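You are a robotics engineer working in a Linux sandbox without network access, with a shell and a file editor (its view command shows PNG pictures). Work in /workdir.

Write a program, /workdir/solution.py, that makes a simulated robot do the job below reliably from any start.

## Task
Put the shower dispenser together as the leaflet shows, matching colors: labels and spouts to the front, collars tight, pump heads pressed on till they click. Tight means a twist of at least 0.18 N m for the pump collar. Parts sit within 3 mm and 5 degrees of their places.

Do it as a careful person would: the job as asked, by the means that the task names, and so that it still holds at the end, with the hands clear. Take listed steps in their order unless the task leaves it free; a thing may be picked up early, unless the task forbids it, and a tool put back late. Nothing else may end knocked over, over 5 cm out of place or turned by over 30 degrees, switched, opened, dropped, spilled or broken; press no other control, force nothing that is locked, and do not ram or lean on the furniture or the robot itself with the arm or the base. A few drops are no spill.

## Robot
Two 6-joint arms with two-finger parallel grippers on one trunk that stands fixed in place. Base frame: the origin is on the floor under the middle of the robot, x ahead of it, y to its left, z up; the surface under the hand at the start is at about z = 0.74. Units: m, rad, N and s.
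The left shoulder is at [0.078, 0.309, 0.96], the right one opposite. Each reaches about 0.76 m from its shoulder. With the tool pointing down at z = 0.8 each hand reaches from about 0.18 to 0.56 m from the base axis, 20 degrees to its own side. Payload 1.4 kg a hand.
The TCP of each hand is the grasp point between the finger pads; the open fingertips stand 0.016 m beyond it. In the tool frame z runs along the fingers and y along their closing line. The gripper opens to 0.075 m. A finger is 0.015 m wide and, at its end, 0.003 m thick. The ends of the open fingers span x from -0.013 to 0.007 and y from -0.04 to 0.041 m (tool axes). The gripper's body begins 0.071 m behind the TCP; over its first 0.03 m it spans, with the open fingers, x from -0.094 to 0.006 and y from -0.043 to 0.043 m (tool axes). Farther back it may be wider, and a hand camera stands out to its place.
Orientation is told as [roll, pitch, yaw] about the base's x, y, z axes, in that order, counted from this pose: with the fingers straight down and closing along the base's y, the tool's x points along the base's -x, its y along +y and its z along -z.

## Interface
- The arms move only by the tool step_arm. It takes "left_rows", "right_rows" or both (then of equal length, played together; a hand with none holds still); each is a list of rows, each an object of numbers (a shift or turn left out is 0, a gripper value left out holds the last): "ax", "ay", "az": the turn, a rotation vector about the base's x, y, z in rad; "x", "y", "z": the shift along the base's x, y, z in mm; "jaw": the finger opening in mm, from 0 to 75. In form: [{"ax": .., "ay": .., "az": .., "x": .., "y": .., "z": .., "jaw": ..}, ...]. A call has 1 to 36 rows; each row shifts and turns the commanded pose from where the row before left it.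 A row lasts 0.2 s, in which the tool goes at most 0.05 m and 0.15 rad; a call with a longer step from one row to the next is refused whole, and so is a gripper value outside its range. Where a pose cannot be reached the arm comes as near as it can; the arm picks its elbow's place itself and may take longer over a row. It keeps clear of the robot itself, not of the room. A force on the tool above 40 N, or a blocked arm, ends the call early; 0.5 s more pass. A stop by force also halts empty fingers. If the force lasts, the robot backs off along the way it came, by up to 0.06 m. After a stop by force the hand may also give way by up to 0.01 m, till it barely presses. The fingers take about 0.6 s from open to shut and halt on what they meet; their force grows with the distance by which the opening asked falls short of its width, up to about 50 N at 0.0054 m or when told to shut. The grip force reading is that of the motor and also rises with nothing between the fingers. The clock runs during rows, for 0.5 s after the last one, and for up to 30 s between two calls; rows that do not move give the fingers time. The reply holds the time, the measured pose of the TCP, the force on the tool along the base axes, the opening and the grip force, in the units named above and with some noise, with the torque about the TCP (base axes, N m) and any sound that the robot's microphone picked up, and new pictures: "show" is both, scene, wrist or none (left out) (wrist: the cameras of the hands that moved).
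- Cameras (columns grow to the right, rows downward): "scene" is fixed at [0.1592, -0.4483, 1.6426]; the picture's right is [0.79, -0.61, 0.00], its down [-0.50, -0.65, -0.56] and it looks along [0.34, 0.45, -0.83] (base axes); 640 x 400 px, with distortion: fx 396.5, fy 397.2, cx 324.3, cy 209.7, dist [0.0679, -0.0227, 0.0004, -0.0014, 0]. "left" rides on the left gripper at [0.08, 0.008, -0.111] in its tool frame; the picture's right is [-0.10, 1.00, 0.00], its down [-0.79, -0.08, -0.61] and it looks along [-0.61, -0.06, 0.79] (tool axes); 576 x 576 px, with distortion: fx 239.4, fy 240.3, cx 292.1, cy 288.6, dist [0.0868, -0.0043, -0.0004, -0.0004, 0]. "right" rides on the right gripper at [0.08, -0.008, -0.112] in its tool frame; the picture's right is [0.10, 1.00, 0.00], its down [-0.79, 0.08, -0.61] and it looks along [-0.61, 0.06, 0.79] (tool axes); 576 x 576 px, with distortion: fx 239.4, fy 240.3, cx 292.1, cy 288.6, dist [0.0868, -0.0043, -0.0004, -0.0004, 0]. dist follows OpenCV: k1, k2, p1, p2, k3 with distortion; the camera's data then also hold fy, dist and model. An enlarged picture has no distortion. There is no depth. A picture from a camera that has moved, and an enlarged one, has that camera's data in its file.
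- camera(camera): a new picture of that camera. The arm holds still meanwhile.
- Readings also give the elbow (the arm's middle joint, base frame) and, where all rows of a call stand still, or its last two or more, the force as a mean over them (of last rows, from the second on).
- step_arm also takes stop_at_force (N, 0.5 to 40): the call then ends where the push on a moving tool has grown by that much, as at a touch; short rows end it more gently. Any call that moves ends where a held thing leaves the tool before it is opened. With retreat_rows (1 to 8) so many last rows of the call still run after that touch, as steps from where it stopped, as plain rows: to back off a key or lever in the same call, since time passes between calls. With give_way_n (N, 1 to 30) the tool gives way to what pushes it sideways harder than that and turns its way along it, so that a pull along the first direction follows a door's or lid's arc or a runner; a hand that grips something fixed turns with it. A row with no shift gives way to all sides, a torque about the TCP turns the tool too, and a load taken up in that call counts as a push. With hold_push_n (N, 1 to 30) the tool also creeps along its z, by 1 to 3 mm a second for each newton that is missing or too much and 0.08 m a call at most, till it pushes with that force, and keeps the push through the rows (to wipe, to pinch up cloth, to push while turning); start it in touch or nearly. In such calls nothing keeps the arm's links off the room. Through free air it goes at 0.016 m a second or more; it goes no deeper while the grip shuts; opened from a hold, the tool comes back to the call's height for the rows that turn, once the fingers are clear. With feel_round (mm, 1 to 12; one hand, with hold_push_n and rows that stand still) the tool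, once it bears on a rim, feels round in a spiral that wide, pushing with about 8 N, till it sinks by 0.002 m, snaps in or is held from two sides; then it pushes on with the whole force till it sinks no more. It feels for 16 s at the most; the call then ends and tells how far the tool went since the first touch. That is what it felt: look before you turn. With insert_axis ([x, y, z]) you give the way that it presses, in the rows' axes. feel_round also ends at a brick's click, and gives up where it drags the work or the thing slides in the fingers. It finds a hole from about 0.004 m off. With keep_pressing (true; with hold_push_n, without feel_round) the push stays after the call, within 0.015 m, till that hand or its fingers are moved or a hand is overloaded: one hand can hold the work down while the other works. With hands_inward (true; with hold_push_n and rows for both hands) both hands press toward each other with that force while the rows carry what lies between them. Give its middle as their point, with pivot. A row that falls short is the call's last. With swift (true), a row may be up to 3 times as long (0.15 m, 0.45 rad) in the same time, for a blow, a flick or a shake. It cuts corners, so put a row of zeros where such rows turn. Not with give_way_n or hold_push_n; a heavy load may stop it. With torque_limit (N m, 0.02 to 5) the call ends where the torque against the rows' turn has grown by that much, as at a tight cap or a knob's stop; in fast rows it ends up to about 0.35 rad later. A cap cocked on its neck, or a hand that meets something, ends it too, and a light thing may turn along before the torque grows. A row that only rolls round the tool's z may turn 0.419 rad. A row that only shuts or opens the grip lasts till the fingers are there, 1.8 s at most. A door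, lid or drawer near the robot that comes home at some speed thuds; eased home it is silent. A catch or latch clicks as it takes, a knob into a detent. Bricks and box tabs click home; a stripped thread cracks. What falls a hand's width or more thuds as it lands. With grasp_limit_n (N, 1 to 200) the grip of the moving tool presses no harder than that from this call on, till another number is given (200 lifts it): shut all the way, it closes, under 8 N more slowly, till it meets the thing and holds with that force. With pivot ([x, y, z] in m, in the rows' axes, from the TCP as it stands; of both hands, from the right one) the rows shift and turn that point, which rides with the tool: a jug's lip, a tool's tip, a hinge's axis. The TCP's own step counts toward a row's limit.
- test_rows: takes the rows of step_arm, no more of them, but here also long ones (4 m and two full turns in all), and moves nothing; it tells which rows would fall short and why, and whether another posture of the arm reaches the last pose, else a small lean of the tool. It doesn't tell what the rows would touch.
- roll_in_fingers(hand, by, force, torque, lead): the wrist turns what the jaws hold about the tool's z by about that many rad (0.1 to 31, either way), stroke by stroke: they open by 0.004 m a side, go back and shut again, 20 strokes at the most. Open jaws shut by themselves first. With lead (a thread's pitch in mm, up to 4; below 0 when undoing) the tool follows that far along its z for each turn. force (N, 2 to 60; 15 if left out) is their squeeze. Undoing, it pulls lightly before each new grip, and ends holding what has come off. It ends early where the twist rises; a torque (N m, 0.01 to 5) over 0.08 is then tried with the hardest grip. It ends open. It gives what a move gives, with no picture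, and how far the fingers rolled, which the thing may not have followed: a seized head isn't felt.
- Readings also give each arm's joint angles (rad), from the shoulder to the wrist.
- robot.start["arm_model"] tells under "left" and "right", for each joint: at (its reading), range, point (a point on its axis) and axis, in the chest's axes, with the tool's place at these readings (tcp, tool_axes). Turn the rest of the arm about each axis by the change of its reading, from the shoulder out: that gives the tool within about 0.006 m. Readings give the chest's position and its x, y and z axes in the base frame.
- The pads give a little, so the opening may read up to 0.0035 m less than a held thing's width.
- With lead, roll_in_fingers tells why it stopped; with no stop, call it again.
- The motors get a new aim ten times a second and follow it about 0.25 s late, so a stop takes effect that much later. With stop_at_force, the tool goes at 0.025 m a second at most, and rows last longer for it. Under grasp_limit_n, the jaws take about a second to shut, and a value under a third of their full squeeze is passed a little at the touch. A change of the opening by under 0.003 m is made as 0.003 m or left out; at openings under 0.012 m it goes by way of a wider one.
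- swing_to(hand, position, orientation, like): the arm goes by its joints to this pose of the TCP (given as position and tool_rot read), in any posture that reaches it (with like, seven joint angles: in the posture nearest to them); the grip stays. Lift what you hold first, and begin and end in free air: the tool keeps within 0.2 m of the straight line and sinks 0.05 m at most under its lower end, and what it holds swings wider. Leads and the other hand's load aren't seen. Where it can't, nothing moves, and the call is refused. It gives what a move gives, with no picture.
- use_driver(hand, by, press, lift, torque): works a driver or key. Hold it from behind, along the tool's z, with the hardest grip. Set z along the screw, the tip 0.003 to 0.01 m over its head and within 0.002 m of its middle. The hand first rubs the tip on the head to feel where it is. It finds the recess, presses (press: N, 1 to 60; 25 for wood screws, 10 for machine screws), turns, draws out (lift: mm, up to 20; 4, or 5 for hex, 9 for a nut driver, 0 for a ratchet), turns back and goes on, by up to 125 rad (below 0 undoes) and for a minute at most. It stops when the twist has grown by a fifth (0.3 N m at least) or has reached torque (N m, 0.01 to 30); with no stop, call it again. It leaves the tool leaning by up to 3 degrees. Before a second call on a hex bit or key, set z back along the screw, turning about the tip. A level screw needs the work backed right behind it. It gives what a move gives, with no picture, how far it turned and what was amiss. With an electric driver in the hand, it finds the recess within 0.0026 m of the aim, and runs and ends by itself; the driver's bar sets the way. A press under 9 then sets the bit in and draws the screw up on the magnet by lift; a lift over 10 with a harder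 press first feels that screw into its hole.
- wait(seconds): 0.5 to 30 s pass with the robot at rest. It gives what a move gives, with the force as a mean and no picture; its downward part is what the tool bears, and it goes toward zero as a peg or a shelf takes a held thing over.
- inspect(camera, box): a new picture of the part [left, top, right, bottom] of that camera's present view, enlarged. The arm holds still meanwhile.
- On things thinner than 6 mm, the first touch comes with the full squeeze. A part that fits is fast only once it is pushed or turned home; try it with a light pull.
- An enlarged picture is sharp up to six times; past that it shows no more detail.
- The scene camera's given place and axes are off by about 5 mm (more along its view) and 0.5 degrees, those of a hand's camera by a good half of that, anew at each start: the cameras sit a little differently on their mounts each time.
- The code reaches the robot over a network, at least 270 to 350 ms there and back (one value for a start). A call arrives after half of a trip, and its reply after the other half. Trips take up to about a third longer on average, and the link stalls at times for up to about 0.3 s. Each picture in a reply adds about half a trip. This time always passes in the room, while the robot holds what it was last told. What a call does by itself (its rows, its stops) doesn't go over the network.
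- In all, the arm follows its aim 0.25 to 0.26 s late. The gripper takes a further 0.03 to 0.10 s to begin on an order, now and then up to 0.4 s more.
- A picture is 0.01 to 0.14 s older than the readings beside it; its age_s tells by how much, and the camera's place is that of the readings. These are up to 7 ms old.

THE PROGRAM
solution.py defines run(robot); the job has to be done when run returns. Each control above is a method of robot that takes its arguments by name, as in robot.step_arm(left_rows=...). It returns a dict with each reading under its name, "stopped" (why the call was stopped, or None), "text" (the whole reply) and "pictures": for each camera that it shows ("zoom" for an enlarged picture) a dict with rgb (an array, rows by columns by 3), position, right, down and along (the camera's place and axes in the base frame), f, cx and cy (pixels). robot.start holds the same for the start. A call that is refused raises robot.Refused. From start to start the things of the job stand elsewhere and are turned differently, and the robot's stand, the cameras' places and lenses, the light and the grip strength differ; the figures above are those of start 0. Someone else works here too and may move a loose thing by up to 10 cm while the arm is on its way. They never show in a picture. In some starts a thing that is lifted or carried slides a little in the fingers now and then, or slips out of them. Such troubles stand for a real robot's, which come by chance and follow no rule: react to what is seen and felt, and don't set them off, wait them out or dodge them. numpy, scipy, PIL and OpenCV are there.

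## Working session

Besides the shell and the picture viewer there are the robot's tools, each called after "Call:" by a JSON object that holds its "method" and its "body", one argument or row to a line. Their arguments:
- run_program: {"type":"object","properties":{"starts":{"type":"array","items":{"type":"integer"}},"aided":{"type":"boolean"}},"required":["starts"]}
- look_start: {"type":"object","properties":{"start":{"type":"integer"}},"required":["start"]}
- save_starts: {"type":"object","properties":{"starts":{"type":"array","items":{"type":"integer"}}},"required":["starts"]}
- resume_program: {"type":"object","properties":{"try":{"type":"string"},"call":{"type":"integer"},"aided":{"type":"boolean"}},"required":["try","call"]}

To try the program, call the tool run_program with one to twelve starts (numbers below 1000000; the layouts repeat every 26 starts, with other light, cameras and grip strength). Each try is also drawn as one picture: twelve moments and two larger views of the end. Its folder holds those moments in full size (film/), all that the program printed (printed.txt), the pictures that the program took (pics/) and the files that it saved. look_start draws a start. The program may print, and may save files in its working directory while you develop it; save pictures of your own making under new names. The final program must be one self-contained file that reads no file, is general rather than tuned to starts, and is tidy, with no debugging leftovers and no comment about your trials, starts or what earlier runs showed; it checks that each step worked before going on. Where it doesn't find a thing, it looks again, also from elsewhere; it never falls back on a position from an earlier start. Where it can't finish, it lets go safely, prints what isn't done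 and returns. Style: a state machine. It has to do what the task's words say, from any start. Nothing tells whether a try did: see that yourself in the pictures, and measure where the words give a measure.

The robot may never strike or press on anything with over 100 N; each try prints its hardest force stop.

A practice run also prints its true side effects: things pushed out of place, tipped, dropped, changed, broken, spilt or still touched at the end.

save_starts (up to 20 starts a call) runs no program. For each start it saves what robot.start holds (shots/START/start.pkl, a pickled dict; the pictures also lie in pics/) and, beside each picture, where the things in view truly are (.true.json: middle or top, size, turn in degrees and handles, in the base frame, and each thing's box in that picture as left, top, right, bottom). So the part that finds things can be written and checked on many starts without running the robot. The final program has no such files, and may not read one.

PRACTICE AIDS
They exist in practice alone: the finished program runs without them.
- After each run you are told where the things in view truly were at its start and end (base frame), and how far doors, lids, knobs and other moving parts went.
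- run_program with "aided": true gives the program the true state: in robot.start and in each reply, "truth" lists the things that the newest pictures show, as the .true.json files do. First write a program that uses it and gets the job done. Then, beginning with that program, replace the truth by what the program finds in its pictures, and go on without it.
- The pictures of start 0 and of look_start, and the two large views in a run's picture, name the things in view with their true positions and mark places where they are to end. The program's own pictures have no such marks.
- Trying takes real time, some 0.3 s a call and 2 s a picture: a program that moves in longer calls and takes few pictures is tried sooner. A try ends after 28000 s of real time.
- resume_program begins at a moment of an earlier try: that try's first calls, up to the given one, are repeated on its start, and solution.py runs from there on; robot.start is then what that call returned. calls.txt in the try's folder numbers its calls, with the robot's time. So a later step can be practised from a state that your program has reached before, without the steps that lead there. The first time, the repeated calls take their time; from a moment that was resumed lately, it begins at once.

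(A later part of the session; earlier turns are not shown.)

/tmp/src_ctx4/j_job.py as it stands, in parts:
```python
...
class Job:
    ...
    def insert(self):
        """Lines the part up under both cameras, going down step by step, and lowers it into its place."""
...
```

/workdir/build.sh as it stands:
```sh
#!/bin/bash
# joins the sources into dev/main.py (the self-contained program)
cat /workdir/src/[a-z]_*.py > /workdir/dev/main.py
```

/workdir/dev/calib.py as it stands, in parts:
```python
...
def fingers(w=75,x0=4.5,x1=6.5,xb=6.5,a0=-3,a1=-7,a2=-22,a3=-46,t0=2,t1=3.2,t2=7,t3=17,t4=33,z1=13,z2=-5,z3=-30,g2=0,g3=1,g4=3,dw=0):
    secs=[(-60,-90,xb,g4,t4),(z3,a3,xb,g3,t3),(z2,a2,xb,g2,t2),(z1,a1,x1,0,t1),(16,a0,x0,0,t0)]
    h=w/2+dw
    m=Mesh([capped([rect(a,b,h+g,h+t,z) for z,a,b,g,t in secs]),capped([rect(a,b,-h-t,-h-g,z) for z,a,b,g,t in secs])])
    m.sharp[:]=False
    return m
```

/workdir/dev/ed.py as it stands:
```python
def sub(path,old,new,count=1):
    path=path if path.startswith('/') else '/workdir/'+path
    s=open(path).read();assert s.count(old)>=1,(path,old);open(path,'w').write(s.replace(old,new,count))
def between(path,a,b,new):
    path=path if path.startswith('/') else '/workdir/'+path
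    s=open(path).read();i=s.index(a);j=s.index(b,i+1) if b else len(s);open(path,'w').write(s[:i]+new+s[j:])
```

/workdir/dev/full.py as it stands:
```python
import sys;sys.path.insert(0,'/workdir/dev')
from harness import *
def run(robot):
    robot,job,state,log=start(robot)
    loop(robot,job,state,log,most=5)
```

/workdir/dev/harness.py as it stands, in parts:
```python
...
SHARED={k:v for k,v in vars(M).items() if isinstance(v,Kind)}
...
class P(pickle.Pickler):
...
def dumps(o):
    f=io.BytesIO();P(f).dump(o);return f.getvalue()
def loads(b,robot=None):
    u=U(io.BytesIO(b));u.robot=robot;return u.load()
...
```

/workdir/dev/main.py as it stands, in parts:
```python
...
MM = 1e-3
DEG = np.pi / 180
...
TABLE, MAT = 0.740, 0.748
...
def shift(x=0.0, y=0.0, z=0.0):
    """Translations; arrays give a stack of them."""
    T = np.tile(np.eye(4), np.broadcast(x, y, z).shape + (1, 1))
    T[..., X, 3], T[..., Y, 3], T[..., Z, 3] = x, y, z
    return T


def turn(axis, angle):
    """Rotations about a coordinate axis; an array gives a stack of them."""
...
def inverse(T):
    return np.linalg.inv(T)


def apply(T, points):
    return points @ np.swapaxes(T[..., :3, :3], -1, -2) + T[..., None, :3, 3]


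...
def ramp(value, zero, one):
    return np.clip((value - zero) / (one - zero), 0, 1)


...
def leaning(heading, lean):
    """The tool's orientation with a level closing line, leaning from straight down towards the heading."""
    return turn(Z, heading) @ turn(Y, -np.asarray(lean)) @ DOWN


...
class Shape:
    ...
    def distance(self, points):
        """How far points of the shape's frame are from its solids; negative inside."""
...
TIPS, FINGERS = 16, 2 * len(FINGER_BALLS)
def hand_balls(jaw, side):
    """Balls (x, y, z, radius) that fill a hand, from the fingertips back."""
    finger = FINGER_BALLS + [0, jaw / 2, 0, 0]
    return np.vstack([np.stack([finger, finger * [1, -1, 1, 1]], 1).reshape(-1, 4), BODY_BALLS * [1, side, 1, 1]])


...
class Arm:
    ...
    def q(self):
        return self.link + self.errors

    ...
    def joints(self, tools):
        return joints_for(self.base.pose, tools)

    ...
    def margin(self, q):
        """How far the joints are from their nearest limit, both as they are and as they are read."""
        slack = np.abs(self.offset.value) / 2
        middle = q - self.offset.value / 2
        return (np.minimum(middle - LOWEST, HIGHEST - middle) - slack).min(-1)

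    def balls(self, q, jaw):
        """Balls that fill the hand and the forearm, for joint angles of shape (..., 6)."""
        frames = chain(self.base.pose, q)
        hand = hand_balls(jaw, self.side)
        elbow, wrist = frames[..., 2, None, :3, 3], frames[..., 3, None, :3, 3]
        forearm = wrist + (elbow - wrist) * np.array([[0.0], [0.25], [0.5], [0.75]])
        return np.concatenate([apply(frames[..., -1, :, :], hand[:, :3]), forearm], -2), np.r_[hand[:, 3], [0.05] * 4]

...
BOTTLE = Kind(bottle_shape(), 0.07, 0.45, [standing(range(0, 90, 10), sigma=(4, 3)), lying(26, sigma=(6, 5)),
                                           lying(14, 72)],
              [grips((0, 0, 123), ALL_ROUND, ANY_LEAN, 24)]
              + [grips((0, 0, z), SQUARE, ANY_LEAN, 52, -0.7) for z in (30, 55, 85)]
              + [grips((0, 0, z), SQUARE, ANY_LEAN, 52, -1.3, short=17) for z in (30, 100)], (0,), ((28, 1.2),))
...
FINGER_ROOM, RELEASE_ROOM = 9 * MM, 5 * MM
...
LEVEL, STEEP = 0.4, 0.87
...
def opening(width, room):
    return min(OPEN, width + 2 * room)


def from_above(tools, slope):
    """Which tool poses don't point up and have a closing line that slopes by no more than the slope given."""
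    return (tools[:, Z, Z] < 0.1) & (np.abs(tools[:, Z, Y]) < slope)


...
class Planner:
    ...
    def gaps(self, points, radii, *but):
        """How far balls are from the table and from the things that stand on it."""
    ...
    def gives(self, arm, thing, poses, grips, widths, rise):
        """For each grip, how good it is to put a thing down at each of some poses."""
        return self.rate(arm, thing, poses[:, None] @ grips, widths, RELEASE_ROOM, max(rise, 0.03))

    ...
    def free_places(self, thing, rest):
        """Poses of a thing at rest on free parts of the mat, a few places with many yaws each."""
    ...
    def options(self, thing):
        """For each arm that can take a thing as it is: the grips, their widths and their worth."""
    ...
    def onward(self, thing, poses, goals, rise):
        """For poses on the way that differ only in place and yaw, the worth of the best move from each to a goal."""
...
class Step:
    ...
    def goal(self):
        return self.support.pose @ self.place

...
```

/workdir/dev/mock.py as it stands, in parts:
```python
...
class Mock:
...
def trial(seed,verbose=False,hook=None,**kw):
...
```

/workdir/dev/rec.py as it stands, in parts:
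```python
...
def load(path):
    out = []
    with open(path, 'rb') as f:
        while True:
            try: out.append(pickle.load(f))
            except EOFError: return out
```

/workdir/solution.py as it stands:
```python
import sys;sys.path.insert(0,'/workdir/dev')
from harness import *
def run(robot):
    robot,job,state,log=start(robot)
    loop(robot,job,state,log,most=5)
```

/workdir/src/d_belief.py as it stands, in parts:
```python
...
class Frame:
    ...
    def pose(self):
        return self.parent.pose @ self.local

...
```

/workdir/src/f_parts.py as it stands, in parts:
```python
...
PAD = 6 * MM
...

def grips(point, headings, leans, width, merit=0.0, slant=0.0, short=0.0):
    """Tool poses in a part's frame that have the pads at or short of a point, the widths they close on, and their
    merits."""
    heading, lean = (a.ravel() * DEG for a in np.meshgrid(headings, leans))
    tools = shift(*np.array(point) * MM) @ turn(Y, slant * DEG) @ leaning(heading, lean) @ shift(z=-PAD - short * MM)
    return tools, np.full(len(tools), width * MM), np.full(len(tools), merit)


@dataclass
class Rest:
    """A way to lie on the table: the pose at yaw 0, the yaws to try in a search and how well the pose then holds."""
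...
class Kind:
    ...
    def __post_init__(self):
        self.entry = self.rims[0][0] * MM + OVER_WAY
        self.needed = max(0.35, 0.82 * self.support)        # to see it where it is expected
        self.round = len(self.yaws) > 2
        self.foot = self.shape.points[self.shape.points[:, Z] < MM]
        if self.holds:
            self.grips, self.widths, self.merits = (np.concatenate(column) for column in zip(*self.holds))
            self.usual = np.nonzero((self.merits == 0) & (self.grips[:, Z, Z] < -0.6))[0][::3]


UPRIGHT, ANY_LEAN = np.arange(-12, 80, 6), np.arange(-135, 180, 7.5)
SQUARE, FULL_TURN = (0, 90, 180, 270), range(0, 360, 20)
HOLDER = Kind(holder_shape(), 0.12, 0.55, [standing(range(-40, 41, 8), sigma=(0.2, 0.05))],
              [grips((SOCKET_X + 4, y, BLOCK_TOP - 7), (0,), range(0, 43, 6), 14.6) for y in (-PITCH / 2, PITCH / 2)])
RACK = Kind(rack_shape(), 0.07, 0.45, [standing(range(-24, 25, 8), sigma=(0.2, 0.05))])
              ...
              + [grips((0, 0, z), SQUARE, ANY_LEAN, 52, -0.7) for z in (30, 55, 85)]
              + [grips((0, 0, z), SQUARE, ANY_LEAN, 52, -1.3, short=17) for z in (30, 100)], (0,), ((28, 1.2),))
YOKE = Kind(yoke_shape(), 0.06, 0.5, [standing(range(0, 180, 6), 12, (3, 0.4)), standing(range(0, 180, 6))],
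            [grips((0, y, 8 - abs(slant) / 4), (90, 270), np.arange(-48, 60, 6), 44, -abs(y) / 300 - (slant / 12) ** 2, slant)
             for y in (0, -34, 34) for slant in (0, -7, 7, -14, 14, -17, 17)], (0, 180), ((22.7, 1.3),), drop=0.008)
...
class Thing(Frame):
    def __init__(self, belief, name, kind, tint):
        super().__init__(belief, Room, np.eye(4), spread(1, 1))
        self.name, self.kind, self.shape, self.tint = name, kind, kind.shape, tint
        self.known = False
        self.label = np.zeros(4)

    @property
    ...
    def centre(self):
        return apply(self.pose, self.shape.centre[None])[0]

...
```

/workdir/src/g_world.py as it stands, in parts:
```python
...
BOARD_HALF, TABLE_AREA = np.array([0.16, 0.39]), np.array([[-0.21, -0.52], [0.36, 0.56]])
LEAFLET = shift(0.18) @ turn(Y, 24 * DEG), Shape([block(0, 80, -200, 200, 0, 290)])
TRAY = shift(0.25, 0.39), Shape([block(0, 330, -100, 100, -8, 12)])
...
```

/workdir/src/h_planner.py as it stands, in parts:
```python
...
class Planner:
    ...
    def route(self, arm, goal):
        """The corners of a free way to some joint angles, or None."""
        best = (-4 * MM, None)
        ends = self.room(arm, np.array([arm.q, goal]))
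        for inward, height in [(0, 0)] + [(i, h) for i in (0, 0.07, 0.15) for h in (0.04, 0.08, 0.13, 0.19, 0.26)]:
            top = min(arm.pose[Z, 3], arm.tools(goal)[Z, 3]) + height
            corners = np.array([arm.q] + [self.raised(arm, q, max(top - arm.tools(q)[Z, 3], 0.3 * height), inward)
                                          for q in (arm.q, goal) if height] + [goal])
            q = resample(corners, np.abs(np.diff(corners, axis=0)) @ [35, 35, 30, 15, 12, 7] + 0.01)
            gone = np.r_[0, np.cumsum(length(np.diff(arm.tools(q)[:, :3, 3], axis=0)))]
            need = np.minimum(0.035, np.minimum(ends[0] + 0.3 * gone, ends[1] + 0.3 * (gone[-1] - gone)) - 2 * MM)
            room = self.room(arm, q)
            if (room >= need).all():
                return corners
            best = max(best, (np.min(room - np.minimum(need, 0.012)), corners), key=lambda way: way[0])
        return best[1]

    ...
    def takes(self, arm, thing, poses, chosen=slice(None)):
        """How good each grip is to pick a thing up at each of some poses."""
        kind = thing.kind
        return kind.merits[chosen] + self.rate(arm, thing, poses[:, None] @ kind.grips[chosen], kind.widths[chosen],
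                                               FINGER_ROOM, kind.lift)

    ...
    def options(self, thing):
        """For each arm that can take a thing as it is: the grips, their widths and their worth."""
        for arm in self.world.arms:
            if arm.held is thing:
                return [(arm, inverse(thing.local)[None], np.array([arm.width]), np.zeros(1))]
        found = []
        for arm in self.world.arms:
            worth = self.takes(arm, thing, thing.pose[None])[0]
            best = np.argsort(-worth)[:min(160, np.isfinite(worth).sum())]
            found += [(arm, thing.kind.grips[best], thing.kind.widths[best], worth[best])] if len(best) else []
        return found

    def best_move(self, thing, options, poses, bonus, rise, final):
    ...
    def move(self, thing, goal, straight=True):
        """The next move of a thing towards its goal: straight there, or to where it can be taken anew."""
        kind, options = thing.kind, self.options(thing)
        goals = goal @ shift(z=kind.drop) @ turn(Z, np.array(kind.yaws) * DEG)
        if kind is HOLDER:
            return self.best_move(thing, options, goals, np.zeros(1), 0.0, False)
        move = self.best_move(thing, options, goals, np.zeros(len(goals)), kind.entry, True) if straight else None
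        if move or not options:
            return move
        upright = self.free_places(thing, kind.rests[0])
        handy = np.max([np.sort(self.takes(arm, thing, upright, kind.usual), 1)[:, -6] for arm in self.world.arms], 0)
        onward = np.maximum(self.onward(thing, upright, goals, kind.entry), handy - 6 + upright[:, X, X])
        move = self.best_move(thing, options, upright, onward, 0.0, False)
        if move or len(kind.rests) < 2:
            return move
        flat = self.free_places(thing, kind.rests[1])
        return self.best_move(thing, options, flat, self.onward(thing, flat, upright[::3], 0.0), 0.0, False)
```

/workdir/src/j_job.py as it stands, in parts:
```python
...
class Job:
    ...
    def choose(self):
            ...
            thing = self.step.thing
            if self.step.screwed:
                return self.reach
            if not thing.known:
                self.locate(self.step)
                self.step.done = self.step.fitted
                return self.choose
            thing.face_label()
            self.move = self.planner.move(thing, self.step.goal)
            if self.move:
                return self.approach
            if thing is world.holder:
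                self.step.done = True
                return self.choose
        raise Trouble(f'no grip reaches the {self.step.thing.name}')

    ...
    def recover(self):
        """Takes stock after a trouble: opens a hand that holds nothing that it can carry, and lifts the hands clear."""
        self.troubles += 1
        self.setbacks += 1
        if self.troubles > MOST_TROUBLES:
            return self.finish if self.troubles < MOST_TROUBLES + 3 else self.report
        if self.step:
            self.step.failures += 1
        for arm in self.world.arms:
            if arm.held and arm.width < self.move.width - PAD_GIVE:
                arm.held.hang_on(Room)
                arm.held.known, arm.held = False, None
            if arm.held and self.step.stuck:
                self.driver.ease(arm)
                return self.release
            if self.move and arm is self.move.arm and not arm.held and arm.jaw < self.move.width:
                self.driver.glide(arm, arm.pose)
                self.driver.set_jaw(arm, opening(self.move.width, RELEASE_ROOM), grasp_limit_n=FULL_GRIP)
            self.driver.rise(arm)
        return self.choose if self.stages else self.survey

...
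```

```bash
cd /workdir && python3 - <<'E'
import sys;sys.path.insert(0,'dev')
from ed import *
f='src/h_planner.py'
sub(f,"        best = (-4 * MM, None)\n","        best = (-np.inf, None)\n")
sub(f,"""            best = max(best, (np.min(room - np.minimum(need, 0.012)), corners), key=lambda way: way[0])
""","""            if (room > np.minimum(need, 3 * MM) - 4 * MM).all():
                best = max(best, (np.min(room - np.minimum(need, 0.012)), corners), key=lambda way: way[0])
""")
sub(f,"""            worth = self.takes(arm, thing, thing.pose[None])[0]
""","""            worth = self.takes(arm, thing, thing.pose[None])[0]
            for move in thing.failed:
                alike = ((thing.kind.grips * move.grip)[:, :3, :3].sum((1, 2)) - 1) / 2
                worth -= (move.arm is arm) * (0.15 + 0.4 * ramp(alike, np.cos(30 * DEG), 1))
""")
sub('src/f_parts.py',"        self.label = np.zeros(4)\n","        self.label = np.zeros(4)        # how much speaks for the label being on each face\n        self.failed = []                # the moves with it that went wrong\n")
f='src/j_job.py'
sub(f,"""        if self.step:
            self.step.failures += 1
""","""        if self.step:
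            self.step.failures += 1
            self.step.thing.failed += [self.move] if self.move else []
""")
sub(f,"self.move = self.planner.move(thing, self.step.goal)\n            if self.move:","self.move = (self.planner.move(thing, self.step.goal, self.step.failures % 5 < 4)\n                         or self.planner.move(thing, self.step.goal))\n            if self.move:")
E
./build.sh; cat > /tmp/t7.py <<'E'
import sys;sys.path.insert(0,'/workdir/dev')
from mock import *
# far-lying bottles
import mock
def one(seed,board,base,yaw,tilt=90):
    init=Mock.__init__
    def i2(s,*a,**k):
        init(s,*a,**k);s.P['orange bottle']=shift(*base,TABLE+.026*np.sin(tilt*DEG))@turn(Z,yaw*DEG)@turn(Y,tilt*DEG)@turn(Z,seed*np.pi/2)
    Mock.__init__=i2
    def hook(m,job,state):
        if job.step and job.step.thing.kind is YOKE: m.t+=1e4
    print(base,yaw,tilt,end=' ');trial(seed,hook=hook,board=board,lie=False);Mock.__init__=init
C=[(1,(.498,-.02),(.714,.262),-5),(2,(.448,.13),(.615,.45),0,70),(3,(.498,.08),(.72,.35),5),(4,(.448,-.02),(.61,.36),10),(5,(.398,.13),(.565,.46),8,70),(6,(.548,-.02),(.765,.3),0),(7,(.548,.03),(.765,.38),15),(8,(.548,-.02),(.772,.29),-90),(9,(.548,-.02),(.72,.28),45),(10,(.548,-.02),(.82,.28),180)]
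for c in C[int(sys.argv[1])::2]: one(*c)
E
(python3 /tmp/t7.py 0 > /tmp/o0 & python3 /tmp/t7.py 1 > /tmp/o1; wait); cat /tmp/o0 /tmp/o1 | cut -c1-330
```

```text
(0.714, 0.262) -5 90 1 [ 0.5  -0.02] placed 3 LABEL t=161 cpu=4 pics=46 trR12 hoL30* boL30 boL22  ['choose: no grip reaches the orange bottle', 'choose: no grip reaches the orange bottle', 'choose: no grip reaches the orange bottle', 'choose: no grip reaches the orange bottle', 'choose: no grip reaches the orange bottle', 'choos
(0.72, 0.35) 5 90 3 [0.5  0.08] placed 4  t=10228 cpu=11 pics=59 trL7 hoL30* boL22 boL22 boL52* boR67   []
(0.565, 0.46) 8 70 5 [0.4  0.13] placed 4  t=10230 cpu=14 pics=60 trL2 boL7 boL7 boL23* boL53   []
(0.765, 0.38) 15 90 7 [0.55 0.03] placed 3 LABEL t=158 cpu=3 pics=47 trL36 hoL42* boL38 boL30  ['choose: no grip reaches the orange bottle', 'choose: no grip reaches the orange bottle', 'choose: no grip reaches the orange bottle', 'choose: no grip reaches the orange bottle', 'choose: no grip reaches the orange bottle', 'choose: 
(0.72, 0.28) 45 90 9 [ 0.55 -0.02] placed 3 LABEL t=165 cpu=3 pics=46 trR36 hoR36* boL45 boL37  ['choose: no grip reaches the orange bottle', 'choose: no grip reaches the orange bottle', 'choose: no grip reaches the orange bottle', 'choose: no grip reaches the orange bottle', 'choose: no grip reaches the orange bottle', 'choose:
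(0.615, 0.45) 0 70 2 [0.45 0.13] placed 4  t=10277 cpu=24 pics=69 trL1 boL14 boL22* boL38* boL83* boL23 boL15 {('left', 'orange bottle'): (-8, 99)} ['grasp: out of the reach of the left arm'] []
(0.61, 0.36) 10 90 4 [ 0.45 -0.02] placed 4  t=10274 cpu=20 pics=72 trR1 boL37* boL14* boL29* boR30 boL22 boL82   []
(0.765, 0.3) 0 90 6 [ 0.55 -0.02] placed 3 LABEL t=159 cpu=3 pics=46 trR34 hoR42* boL44 boL36  ['choose: no grip reaches the orange bottle', 'choose: no grip reaches the orange bottle', 'choose: no grip reaches the orange bottle', 'choose: no grip reaches the orange bottle', 'choose: no grip reaches the orange bottle', 'choose: 
(0.772, 0.29) -90 90 8 [ 0.55 -0.02] placed 3 LABEL t=180 cpu=7 pics=51 trR36 hoR36* boL44 boL15* boL37  ['choose: no grip reaches the orange bottle', 'choose: no grip reaches the orange bottle', 'choose: no grip reaches the orange bottle', 'choose: no grip reaches the orange bottle', 'choose: no grip reaches the orange bottle',
(0.82, 0.28) 180 90 10 [ 0.55 -0.02] placed 4  t=10299 cpu=18 pics=77 trR36 hoR36* boL15* boL45 boL45* boR14* boR38 boR30   []
```

```bash
cd /workdir && cat > /tmp/t8.py <<'E'
import sys;sys.path.insert(0,'/workdir/dev');sys.argv=['x','99']
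exec(open('/tmp/t7.py').read().split('C=[')[0].replace("        if job.step and job.step.thing.kind is YOKE: m.t+=1e4","        if state.__name__=='recover': pickle.dump(dumps(job),open(f'/tmp/job{seed}.pkl','wb'));m.t+=1e4"))
C=[(1,(.498,-.02),(.714,.262),-5),(6,(.548,-.02),(.765,.3),0),(7,(.548,.03),(.765,.38),15),(8,(.548,-.02),(.772,.29),-90),(9,(.548,-.02),(.72,.28),45)]
for c in C: one(*c)
E
python3 /tmp/t8.py >/dev/null; cat > /tmp/t9.py <<'E'
import sys;sys.path.insert(0,'/workdir/dev')
from harness import *
for s in sys.argv[1:]:
    job=loads(pickle.load(open(f'/tmp/job{s}.pkl','rb')));w=job.world;b=job.step.thing;k=BOTTLE;arm=w.arms[0];p=job.planner
    print(s,'base',b.pose[:3,3]*1e3,'axis',b.pose[:3,2],'options',[(a.name,len(g)) for a,g,_,_ in p.options(b)],'flat',len(p.free_places(b,k.rests[1])),'up',len(p.free_places(b,k.rests[0])))
    T=b.pose@k.grips;q=arm.joints(T);m=np.degrees(np.minimum(arm.margin(q),arm.margin(arm.joints(shift(z=k.lift)@T))));ok=from_above(T,STEEP)
    rows=[]
    for i in np.nonzero(ok&(m>-25))[0]:
        g=p.gaps(*arm.balls(q[i],opening(k.widths[i],FINGER_ROOM)),b);rows.append((min(m[i],g[:TIPS].min()*1e3+6.5,g[TIPS:].min()*1e3),i,g))
    for _,i,g in sorted(rows,key=lambda r:-r[0])[:3]:
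        print('  ',i,m[i].round(),np.degrees(q[i]).round(),'tips %.1f rest %.1f @%d'%(g[:TIPS].min()*1e3,g[TIPS:].min()*1e3,TIPS+g[TIPS:].argmin()),k.widths[i],k.merits[i],'z',T[i,:3,2],T[i,:3,3]*1e3)
E
python3 /tmp/t9.py 1 6 7 8 9
```

```text
1 base [712.75 259.08 766.04] axis [ 1.   -0.09 -0.  ] options [] flat 77 up 126
   2167 33.0 [-3. 69. 60. -0. -1. -1.] tips 12.9 rest -2.0 @35 0.052000000000000005 -1.3 z [ 0.79 -0.07 -0.61] [724.47 258.07 780.03]
   2171 46.0 [ -3.  66.  72. -17.  -1.  -1.] tips 12.4 rest -2.3 @50 0.052000000000000005 -1.3 z [ 0.86 -0.08 -0.5 ] [722.81 258.21 777.53]
   1667 39.0 [ -3.  71.  64. -14.  -1.  -1.] tips -3.2 rest -10.8 @50 0.052000000000000005 -0.7 z [ 0.86 -0.08 -0.5 ] [737.47 256.93 769.02]
6 base [768.05 303.82 765.32] axis [ 1.  0. -0.] options [] flat 78 up 126
   2170 8.0 [ 1. 82. 34.  4. -0. -0.] tips 13.8 rest -3.1 @50 0.052000000000000005 -1.3 z [ 0.87  0.   -0.5 ] [778.14 303.84 776.82]
   1666 -14.0 [ 1. 94. 11. 15. -0. -0.] tips 2.9 rest -11.3 @50 0.052000000000000005 -0.7 z [ 0.87  0.   -0.5 ] [792.86 303.9  768.32]
   2166 -20.0 [ 1. 92.  7. 28. -0. -0.] tips 25.5 rest 18.9 @50 0.052000000000000005 -1.3 z [ 0.79  0.   -0.61] [779.81 303.84 779.32]
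7 base [774.03 382.24 765.71] axis [ 0.97  0.26 -0.  ] options [] flat 72 up 126
   2169 -16.0 [ 4. 94. 10. 17.  9.  5.] tips 15.9 rest -2.3 @50 0.052000000000000005 -1.3 z [ 0.84  0.22 -0.5 ] [783.78 384.86 777.2 ]
   1665 -22.0 [ 5. 98.  3. 19.  9.  5.] tips 14.7 rest -9.9 @50 0.052000000000000005 -0.7 z [ 0.84  0.22 -0.5 ] [798.01 388.59 768.68]
   2173 11.0 [ 4. 85. 36. -8. 10.  4.] tips 7.7 rest -24.8 @50 0.052000000000000005 -1.3 z [ 0.89  0.23 -0.38] [782.49 384.51 774.5 ]
8 base [777.47 282.1  766.57] axis [-0.01 -1.   -0.  ] options [] flat 76 up 126
   420 -21.0 [-20. 101.   5.  25.  54. 105.] tips -29.2 rest -12.5 @47 0.024 0.0 z [ 0.69  0.6  -0.4 ] [772.2  155.48 768.36]
   1228 -24.0 [ -8.  96.   3.  39. -24. -84.] tips -30.0 rest -7.7 @16 0.024 0.0 z [ 0.55 -0.5  -0.67] [773.05 162.12 769.99]
   383 -24.0 [-17.  99.   2.  38.  43. 104.] tips -25.6 rest -0.0 @17 0.024 0.0 z [ 0.66  0.5  -0.56] [772.35 156.13 769.32]
9 base [721.12 293.08 766.56] axis [ 0.7   0.71 -0.  ] options [] flat 72 up 126
   1353 3.0 [  8.  94.  28. -15.   4.  66.] tips -8.3 rest -1.5 @50 0.024 0.0 z [ 0.93  0.2  -0.31] [801.72 379.64 768.21]
   1389 9.0 [  6.  93.  34. -22.  13.  66.] tips -7.9 rest -11.7 @50 0.024 0.0 z [ 0.91  0.31 -0.25] [801.82 378.93 767.89]
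   1390 1.0 [  5.  94.  26. -10.  16.  59.] tips -6.2 rest -12.6 @50 0.024 0.0 z [ 0.88  0.35 -0.32] [802.04 378.72 768.31]
```

```bash
cd /workdir && python3 - <<'E'
import sys;sys.path.insert(0,'dev')
from ed import *
f='src/f_parts.py'
between(f,"def grips(","@dataclass\nclass Rest",'''def grips(point, headings, leans, width, merit=0.0, slant=0.0, short=0.0):
    """Tool poses in a part's frame that have the pads at a point, or level with it and short of it; the widths that
    they close on, and their merits."""
    heading, lean = (a.ravel() * DEG for a in np.meshgrid(headings, leans))
    tools = (shift(*np.array(point) * MM) @ turn(Y, slant * DEG) @ turn(Z, heading) @ shift(-short * MM)
             @ leaning(0.0, lean) @ shift(z=-PAD))
    return tools, np.full(len(tools), width * MM), np.full(len(tools), merit)


''')
sub(f,"+ [grips((0, 0, z), SQUARE, ANY_LEAN, 52, -1.3, short=17) for z in (30, 100)], (0,), ((28, 1.2),))",
 "+ [grips((0, 0, z), SQUARE, range(120, 160, 3), 52, merit, short=short)\n                 for z, short, merit in ((24, 10, -1.0), (16, 13, -1.4), (9, 16, -2.0))], (0,), ((28, 1.2),))")
sub('src/g_world.py',"-200, 200, 0, 290","-185, 185, 0, 290")
E
./build.sh; (python3 /tmp/t7.py 0 > /tmp/o0 & python3 /tmp/t7.py 1 > /tmp/o1; wait); cat /tmp/o0 /tmp/o1 | cut -c1-230
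```

```text
(0.714, 0.262) -5 90 1 [ 0.5  -0.02] placed 4  t=10226 cpu=13 pics=61 trR12 hoL30* boL30 boL22 boL54* boR67   []
(0.72, 0.35) 5 90 3 [0.5  0.08] placed 4  t=10230 cpu=11 pics=59 trL7 hoL30* boL22 boL22 boL50* boR38   []
(0.565, 0.46) 8 70 5 [0.4  0.13] placed 4  t=10230 cpu=14 pics=60 trL2 boL7 boL7 boL23* boL53   []
(0.765, 0.38) 15 90 7 [0.55 0.03] placed 3 LABEL t=158 cpu=3 pics=47 trL36 hoL42* boL38 boL30  ['choose: no grip reaches the orange bottle', 'choose: no grip reaches the orange bottle', 'choose: no grip reaches the orange bottle',
(0.72, 0.28) 45 90 9 [ 0.55 -0.02] placed 3 LABEL t=165 cpu=3 pics=46 trR36 hoR36* boL45 boL37  ['choose: no grip reaches the orange bottle', 'choose: no grip reaches the orange bottle', 'choose: no grip reaches the orange bottle'
(0.615, 0.45) 0 70 2 [0.45 0.13] placed 4  t=10277 cpu=24 pics=69 trL1 boL14 boL22* boL38* boL83* boL23 boL15 {('left', 'orange bottle'): (-8, 99)} ['grasp: out of the reach of the left arm'] []
(0.61, 0.36) 10 90 4 [ 0.45 -0.02] placed 4  t=10274 cpu=22 pics=72 trR1 boL37* boL14* boL29* boR30 boL22 boL82   []
(0.765, 0.3) 0 90 6 [ 0.55 -0.02] placed 3 LABEL t=159 cpu=31 pics=46 trR34 hoR42* boL44 boL36  ['choose: no grip reaches the orange bottle', 'choose: no grip reaches the orange bottle', 'choose: no grip reaches the orange bottle'
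(0.772, 0.29) -90 90 8 [ 0.55 -0.02] placed 3 LABEL t=180 cpu=8 pics=51 trR36 hoR36* boL44 boL15* boL37  ['choose: no grip reaches the orange bottle', 'choose: no grip reaches the orange bottle', 'choose: no grip reaches the orang
(0.82, 0.28) 180 90 10 [ 0.55 -0.02] placed 4  t=10299 cpu=19 pics=77 trR36 hoR36* boL15* boL45 boL45* boR14* boR38 boR30   []
```

```bash
cd /workdir && python3 /tmp/t8.py >/dev/null; python3 /tmp/t9.py 6 7; cat > /tmp/t10.py <<'E'
import sys;sys.path.insert(0,'/workdir/dev')
from harness import *
job=loads(pickle.load(open(f'/tmp/job6.pkl','rb')));w=job.world;b=job.step.thing;k=BOTTLE;arm=w.arms[0];p=job.planner
(a,g,wd,worth),=p.options(b);flat=p.free_places(b,k.rests[1]);up=p.free_places(b,k.rests[0])
gv=p.gives(a,b,flat,g,wd,0.);print(np.isfinite(gv).sum(0),worth);goals=job.step.goal[None]
print(np.isfinite(p.onward(b,flat,up[::3],0.)).sum(),np.isfinite(p.onward(b,flat,goals,k.entry)).sum(),len(flat))
print(np.unique(apply(flat,k.shape.centre[None])[:,0].round(3),axis=0))
for T in flat[np.isfinite(gv).any(1)]: print(T[:3,3],T[:3,2],p.onward(b,T[None],up[::3],0.))
E
python3 /tmp/t10.py
```

```text
6 base [768.05 303.82 765.32] axis [ 1.  0. -0.] options [('left', 2)] flat 78 up 126
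   2170 15.0 [ 1. 78. 41.  1. -0. -0.] tips 23.0 rest 4.4 @50 0.052000000000000005 -2.0 z [ 0.87  0.   -0.5 ] [771.86 303.81 784.32]
   2166 3.0 [ 1. 81. 32. 10. -0. -0.] tips 23.2 rest 12.6 @50 0.052000000000000005 -2.0 z [ 0.84  0.   -0.54] [772.03 303.81 784.59]
   2114 7.0 [ 1. 82. 34.  5. -0. -0.] tips 15.6 rest 1.4 @50 0.052000000000000005 -1.4 z [ 0.87  0.   -0.5 ] [778.86 303.84 781.32]
7 base [774.03 382.24 765.71] axis [ 0.97  0.26 -0.  ] options [] flat 72 up 126
   2173 5.0 [ 4. 84. 31.  3.  9.  5.] tips 18.0 rest -3.3 @50 0.052000000000000005 -2.0 z [ 0.86  0.23 -0.45] [777.56 383.24 784.43]
   2177 14.0 [ 4. 82. 39. -6. 10.  5.] tips 18.0 rest -11.3 @50 0.052000000000000005 -2.0 z [ 0.88  0.23 -0.41] [777.43 383.21 784.15]
   2117 -12.0 [ 4. 93. 13. 11.  9.  5.] tips 12.4 rest -6.2 @50 0.052000000000000005 -1.4 z [ 0.86  0.23 -0.45] [784.33 385.02 781.42]
[22 25] [0.29 0.12]
14 0 78
[[ 0.43 -0.02  0.77]
 [ 0.49  0.32  0.77]
 [ 0.55  0.26  0.77]
 [ 0.57  0.18  0.77]
 [ 0.63  0.26  0.77]
 [ 0.65  0.18  0.77]]
[0.51 0.18 0.77] [1. 0. 0.] [-inf]
[0.51 0.16 0.77] [0.94 0.34 0.  ] [-inf]
[0.52 0.14 0.77] [0.77 0.64 0.  ] [-inf]
[0.56 0.25 0.77] [ 0.17 -0.98  0.  ] [-inf]
[0.54 0.24 0.77] [ 0.5  -0.87  0.  ] [-inf]
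[0.52 0.23 0.77] [ 0.77 -0.64  0.  ] [-inf]
[0.51 0.21 0.77] [ 0.94 -0.34  0.  ] [-inf]
[0.59 0.18 0.77] [1. 0. 0.] [-inf]
[0.59 0.16 0.77] [0.94 0.34 0.  ] [-inf]
[0.62 0.24 0.77] [ 0.5  -0.87  0.  ] [-inf]
[0.6  0.23 0.77] [ 0.77 -0.64  0.  ] [-inf]
[0.49 0.26 0.77] [1. 0. 0.] [-inf]
[0.49 0.24 0.77] [0.94 0.34 0.  ] [-inf]
[0.5  0.22 0.77] [0.77 0.64 0.  ] [-inf]
[0.52 0.21 0.77] [0.5  0.87 0.  ] [-inf]
[0.54 0.33 0.77] [ 0.17 -0.98  0.  ] [-inf]
[0.52 0.32 0.77] [ 0.5  -0.87  0.  ] [-inf]
[0.5  0.31 0.77] [ 0.77 -0.64  0.  ] [-inf]
[0.49 0.29 0.77] [ 0.94 -0.34  0.  ] [-inf]
[0.57 0.24 0.77] [0.94 0.34 0.  ] [-inf]
[0.6  0.32 0.77] [ 0.5  -0.87  0.  ] [-inf]
[0.58 0.31 0.77] [ 0.77 -0.64  0.  ] [-inf]
[0.57 0.29 0.77] [ 0.94 -0.34  0.  ] [-inf]
[0.43 0.32 0.77] [1. 0. 0.] [-inf]
[0.43 0.35 0.77] [ 0.94 -0.34  0.  ] [-inf]
```

```bash
cd /workdir && python3 - <<'E'
import sys;sys.path.insert(0,'dev')
from ed import *
f='src/f_parts.py'
sub(f,"((24, 10, -1.0), (16, 13, -1.4), (9, 16, -2.0))]","((24, 10, -1.0), (16, 13, -1.4), (9, 16, -2.0), (6, 19, -3.0))]")
f='src/h_planner.py'
sub(f,"""        return self.best_move(thing, options, flat, self.onward(thing, flat, upright[::3], 0.0), 0.0, False)
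""","""        onward = np.max([self.onward(thing, flat, goals, kind.entry), self.onward(thing, flat, upright[::3], 0.0) - 3,
                         -8 - 10 * apply(flat, kind.shape.centre[None])[:, 0, X]], 0)
        return self.best_move(thing, options, flat, onward, 0.0, False)
""")
E
./build.sh; (python3 /tmp/t7.py 0 > /tmp/o0 & python3 /tmp/t7.py 1 > /tmp/o1; wait); cat /tmp/o0 /tmp/o1 | cut -c1-230
```

```text
(0.714, 0.262) -5 90 1 [ 0.5  -0.02] placed 4  t=10242 cpu=16 pics=66 trR12 hoL30* boL30 boL22 boL54* boL82* boR22   []
(0.72, 0.35) 5 90 3 [0.5  0.08] placed 4  t=10228 cpu=10 pics=59 trL7 hoL30* boL22 boL22 boL51* boR67   []
(0.565, 0.46) 8 70 5 [0.4  0.13] placed 4  t=10226 cpu=13 pics=62 trL2 boL7 boL7 boL23* boL52   []
(0.765, 0.38) 15 90 7 [0.55 0.03] placed 3 LABEL t=158 cpu=3 pics=47 trL36 hoL42* boL38 boL30  ['choose: no grip reaches the orange bottle', 'choose: no grip reaches the orange bottle', 'choose: no grip reaches the orange bottle',
(0.72, 0.28) 45 90 9 [ 0.55 -0.02] placed 3 LABEL t=165 cpu=3 pics=46 trR36 hoR36* boL45 boL37  ['choose: no grip reaches the orange bottle', 'choose: no grip reaches the orange bottle', 'choose: no grip reaches the orange bottle'
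(0.615, 0.45) 0 70 2 [0.45 0.13] placed 4  t=10277 cpu=22 pics=69 trL1 boL14 boL22* boL38* boL83* boL23 boL15 {('left', 'orange bottle'): (-8, 99)} ['grasp: out of the reach of the left arm'] []
(0.61, 0.36) 10 90 4 [ 0.45 -0.02] placed 4  t=10265 cpu=21 pics=72 trR1 boL37* boL14* boL30* boR30 boL22 boL82   []
(0.765, 0.3) 0 90 6 [ 0.55 -0.02] placed 4  t=10266 cpu=13 pics=68 trR34 hoR42* boL44 boL36 boL57* boR84* boR30   []
(0.772, 0.29) -90 90 8 [ 0.55 -0.02] placed 3 LABEL t=180 cpu=8 pics=51 trR36 hoR36* boL44 boL15* boL37  ['choose: no grip reaches the orange bottle', 'choose: no grip reaches the orange bottle', 'choose: no grip reaches the orang
(0.82, 0.28) 180 90 10 [ 0.55 -0.02] placed 4  t=10299 cpu=19 pics=77 trR36 hoR36* boL15* boL45 boL45* boR14* boR38 boR30   []
```

```bash
cd /workdir && cat > /tmp/t11.py <<'E'
import sys;sys.path.insert(0,'/workdir/dev');sys.argv=['x','99']
exec(open('/tmp/t7.py').read().split('C=[')[0].replace("        if job.step and job.step.thing.kind is YOKE: m.t+=1e4","""        if 80<m.n<112 and job.move: a=job.move.arm;print(m.n,state.__name__,job.step.thing.name,job.step.thing.centre,job.step.thing.pose[:3,2],np.degrees(a.q).round(),np.degrees(a.margin(a.q)).round(),a.pose[:3,2],(inverse(job.step.thing.pose)@a.pose)[:3,3]*1e3)
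        if m.n>112: m.t+=1e4"""))
one(2,(.448,.13),(.615,.45),0,70)
E
python3 /tmp/t11.py
```

```text
(0.615, 0.45) 0 70 82 put_down teal bottle [0.33 0.15 0.84] [-0. -0.  1.] [-31.  -0. 122.  37.   4.   9.] 38.0 [ 0.35 -0.13 -0.93] [  2.28  -1.54 127.18]
84 release teal bottle [0.33 0.15 0.81] [-0. -0.  1.] [-31.   3. 127.  29.   4.   9.] 33.0 [ 0.35 -0.13 -0.93] [  2.2   -1.38 127.01]
86 verify teal bottle [0.33 0.15 0.81] [-0. -0.  1.] [-31.   0. 122.  36.   4.   9.] 38.0 [ 0.35 -0.13 -0.93] [  1.78  -1.03 154.92]
87 choose teal bottle [0.33 0.15 0.81] [-0.  0.  1.] [-31.   0. 122.  36.   4.   9.] 38.0 [ 0.35 -0.13 -0.93] [  1.7   -0.72 153.86]
87 approach orange bottle [0.68 0.44 0.79] [ 0.94 -0.    0.34] [-31.   0. 122.  36.   4.   9.] 38.0 [ 0.35 -0.13 -0.93] [ 228.39  298.95 -224.53]
89 grasp orange bottle [0.68 0.44 0.79] [ 0.94 -0.01  0.34] [ 15.  65.  49.   9. -12.  -9.] 24.0 [ 0.84 -0.   -0.54] [ 48.23  -1.71 136.11]
95 carry orange bottle [0.68 0.44 0.84] [ 0.94 -0.    0.34] [ 15.  64.  51.   9. -13.  -9.] 25.0 [ 0.85 -0.01 -0.53] [  5.44  -0.06 119.12]
96 put_down orange bottle [0.49 0.32 0.8 ] [-0.17  0.99 -0.  ] [  2.  45.  83.  58.  38. 100.] 18.0 [-0.1   0.61 -0.79] [  5.44  -0.06 119.12]
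98 release orange bottle [0.49 0.32 0.77] [-0.17  0.98 -0.  ] [  2.  48.  85.  52.  38. 100.] 18.0 [-0.09  0.61 -0.79] [  5.42  -0.06 119.11]
100 verify orange bottle [0.49 0.32 0.77] [-0.17  0.98 -0.  ] [  2.  44.  82.  60.  38. 100.] 18.0 [-0.09  0.61 -0.79] [ 53.14  -0.   119.29]
101 choose orange bottle [0.49 0.32 0.77] [-0.17  0.99 -0.  ] [  2.  44.  82.  60.  38. 100.] 18.0 [-0.09  0.61 -0.79] [ 51.7    0.31 118.7 ]
101 approach orange bottle [0.49 0.32 0.77] [-0.17  0.99 -0.  ] [  2.  44.  82.  60.  38. 100.] 18.0 [-0.09  0.61 -0.79] [ 51.7    0.31 118.7 ]
103 grasp orange bottle [0.49 0.32 0.77] [-0.17  0.98  0.  ] [21. 43. 83. 56. -7. 79.] 30.0 [ 0.03 -0.13 -0.99] [ 52.13   0.48 125.25]
110 carry orange bottle [0.49 0.33 0.82] [-0.17  0.99  0.01] [20. 42. 82. 56. -6. 80.] 30.0 [ 0.02 -0.11 -0.99] [  5.45   0.19 123.29]
111 put_down orange bottle [0.47 0.4  0.84] [ 0. -0.  1.] [ 32.  21. 147. -66. -50.  -9.] 14.0 [ 0.94 -0.31 -0.12] [  5.45   0.19 123.29]
2 [0.45 0.13] placed 2 LABEL t=10185 cpu=20 pics=48 trL1 boL14 boL22* boL38* boL83* {('left', 'orange bottle'): (-8, 99)} ['grasp: out of the reach of the left arm'] []
```

```bash
cd /workdir && python3 - <<'E'
import sys;sys.path.insert(0,'dev')
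from ed import *
f='src/f_parts.py'
sub(f,"""            self.grips, self.widths, self.merits = (np.concatenate(column) for column in zip(*self.holds))
""","""            holds = [[column[self.leaves_room(*hold[:2])] for column in hold] for hold in self.holds]
            self.grips, self.widths, self.merits = (np.concatenate(column) for column in zip(*holds))
""")
sub(f,"""self.grips[:, Z, Z] < -0.6))[0][::3]
""","""self.grips[:, Z, Z] < -0.6))[0][::3]

    def leaves_room(self, tools, widths):
        \"\"\"Which grips touch the part with nothing but the ends of the fingers.\"\"\"
        balls = hand_balls(widths[0] + 2 * MM, 1.0)[TIPS:]
        return (self.shape.distance(apply(tools, balls[:, :3])) - balls[:, 3]).min(1) > -0.5 * MM
""")
E
./build.sh; python3 - <<'E'
import sys;sys.path.insert(0,'/workdir/dev')
from harness import *
for n,k in SHARED.items():
    if isinstance(k,Kind) and k.holds: print(n,[(len(h[0]),int(k.leaves_room(*h[:2]).sum())) for h in k.holds][:9])
E
sed -i 's/80<m.n<112/108<m.n<132/;s/m.n>112/m.n>132/' /tmp/t11.py; python3 /tmp/t11.py
```

```text
HOLDER [(8, 8), (8, 8)]
TROUGH [(32, 32), (32, 32)]
BOTTLE [(1512, 948), (168, 132), (168, 152), (168, 152), (56, 56), (56, 56), (56, 56), (56, 56)]
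YOKE [(36, 36), (36, 36), (36, 36), (36, 36), (36, 36), (36, 36), (36, 36), (36, 34), (36, 34)]
PUMP [(576, 576), (1512, 1440)]
COLLAR [(576, 576)]
HEAD [(352, 342)]
(0.615, 0.45) 0 70 109 carry orange bottle [0.49 0.32 0.82] [-0.17  0.99  0.01] [20. 43. 82. 57. -7. 80.] 29.0 [ 0.02 -0.13 -0.99] [  6.18   0.36 124.09]
110 put_down orange bottle [0.47 0.41 0.84] [-0.   -0.01  1.  ] [ 33.  19. 145. -61. -53. -12.] 15.0 [ 0.93 -0.34 -0.13] [  6.18   0.36 124.09]
112 release orange bottle [0.47 0.41 0.81] [-0. -0.  1.] [ 33.  28. 146. -71. -53. -11.] 14.0 [ 0.93 -0.34 -0.13] [  6.38   0.5  124.1 ]
114 verify orange bottle [0.47 0.41 0.81] [-0. -0.  1.] [ 33.  20. 146. -61. -53. -11.] 15.0 [ 0.93 -0.35 -0.14] [  7.36   1.14 152.7 ]
115 choose orange bottle [0.47 0.4  0.81] [-0.01 -0.    1.  ] [ 33.  20. 146. -61. -53. -11.] 15.0 [ 0.93 -0.35 -0.14] [  7.17   0.88 151.96]
115 approach orange bottle [0.47 0.4  0.81] [-0.01 -0.    1.  ] [ 33.  20. 146. -61. -53. -11.] 15.0 [ 0.93 -0.35 -0.14] [  7.17   0.88 151.96]
118 grasp orange bottle [0.47 0.4  0.81] [-0. -0.  1.] [11. 32. 80. 63. 22. 77.] 23.0 [ 0.01  0.38 -0.92] [ -0.07   0.16 156.56]
124 carry orange bottle [0.47 0.4  0.86] [-0.  0.  1.] [11. 32. 74. 70. 22. 78.] 16.0 [-0.    0.38 -0.93] [ -1.46   2.44 128.95]
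125 align orange bottle [0.52 0.06 0.86] [-0. -0.  1.] [-26.  53.  39.  71. -15. -42.] 14.0 [ 0.14 -0.35 -0.93] [ -1.46   2.44 128.95]
2 [0.45 0.13] placed 2 LABEL t=10222 cpu=21 pics=58 trL1 boL14 boL22* boL22* boL82*  ['grasp: out of the reach of the left arm'] []
```

```bash
cd /workdir && sed -i 's/108<m.n<132/30<m.n<82/;s/m.n>132/m.n>82/' /tmp/t11.py; python3 /tmp/t11.py | grep -A3 -B4 recover
```

```text
68 verify purple bottle [0.52 0.12 0.82] [-0.01 -0.    1.  ] [-21.  50.  49.  68.  -2.  -8.] 18.0 [ 0.22 -0.12 -0.97] [ -2.97   1.91 155.65]
70 choose purple bottle [0.52 0.12 0.82] [-0. -0.  1.] [-21.  50.  49.  68.  -2.  -8.] 18.0 [ 0.22 -0.12 -0.97] [ -1.66   3.64 155.95]
70 approach teal bottle [0.56 0.41 0.81] [-0. -0.  1.] [-21.  50.  49.  68.  -2.  -8.] 18.0 [ 0.22 -0.12 -0.97] [212.42 199.59 163.94]
72 grasp teal bottle [0.57 0.42 0.81] [ 0. -0.  1.] [ 16.  63.  26.  84. -21. -67.] 1.0 [ 0.2  -0.32 -0.93] [  6.99  -4.92 149.85]
72 recover teal bottle [0.57 0.42 0.81] [ 0. -0.  1.] [ 16.  63.  26.  84. -21. -67.] 1.0 [ 0.2  -0.32 -0.93] [  6.99  -4.92 149.85]
72 choose teal bottle [0.57 0.42 0.81] [ 0. -0.  1.] [ 16.  63.  26.  84. -21. -67.] 1.0 [ 0.2  -0.32 -0.93] [  6.99  -4.92 149.85]
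72 approach teal bottle [0.57 0.42 0.81] [ 0. -0.  1.] [ 16.  63.  26.  84. -21. -67.] 1.0 [ 0.2  -0.32 -0.93] [  6.99  -4.92 149.85]
74 grasp teal bottle [0.56 0.42 0.81] [-0.  0.  1.] [ 14.  49.  53.  57.  -5. -16.] 28.0 [ 0.38 -0.01 -0.93] [ -1.07  -2.9  155.18]
```

```bash
cd /workdir && sed -i 's/most=5/most=7/' dev/full.py && cp dev/full.py solution.py
```

```text
(no output)
```

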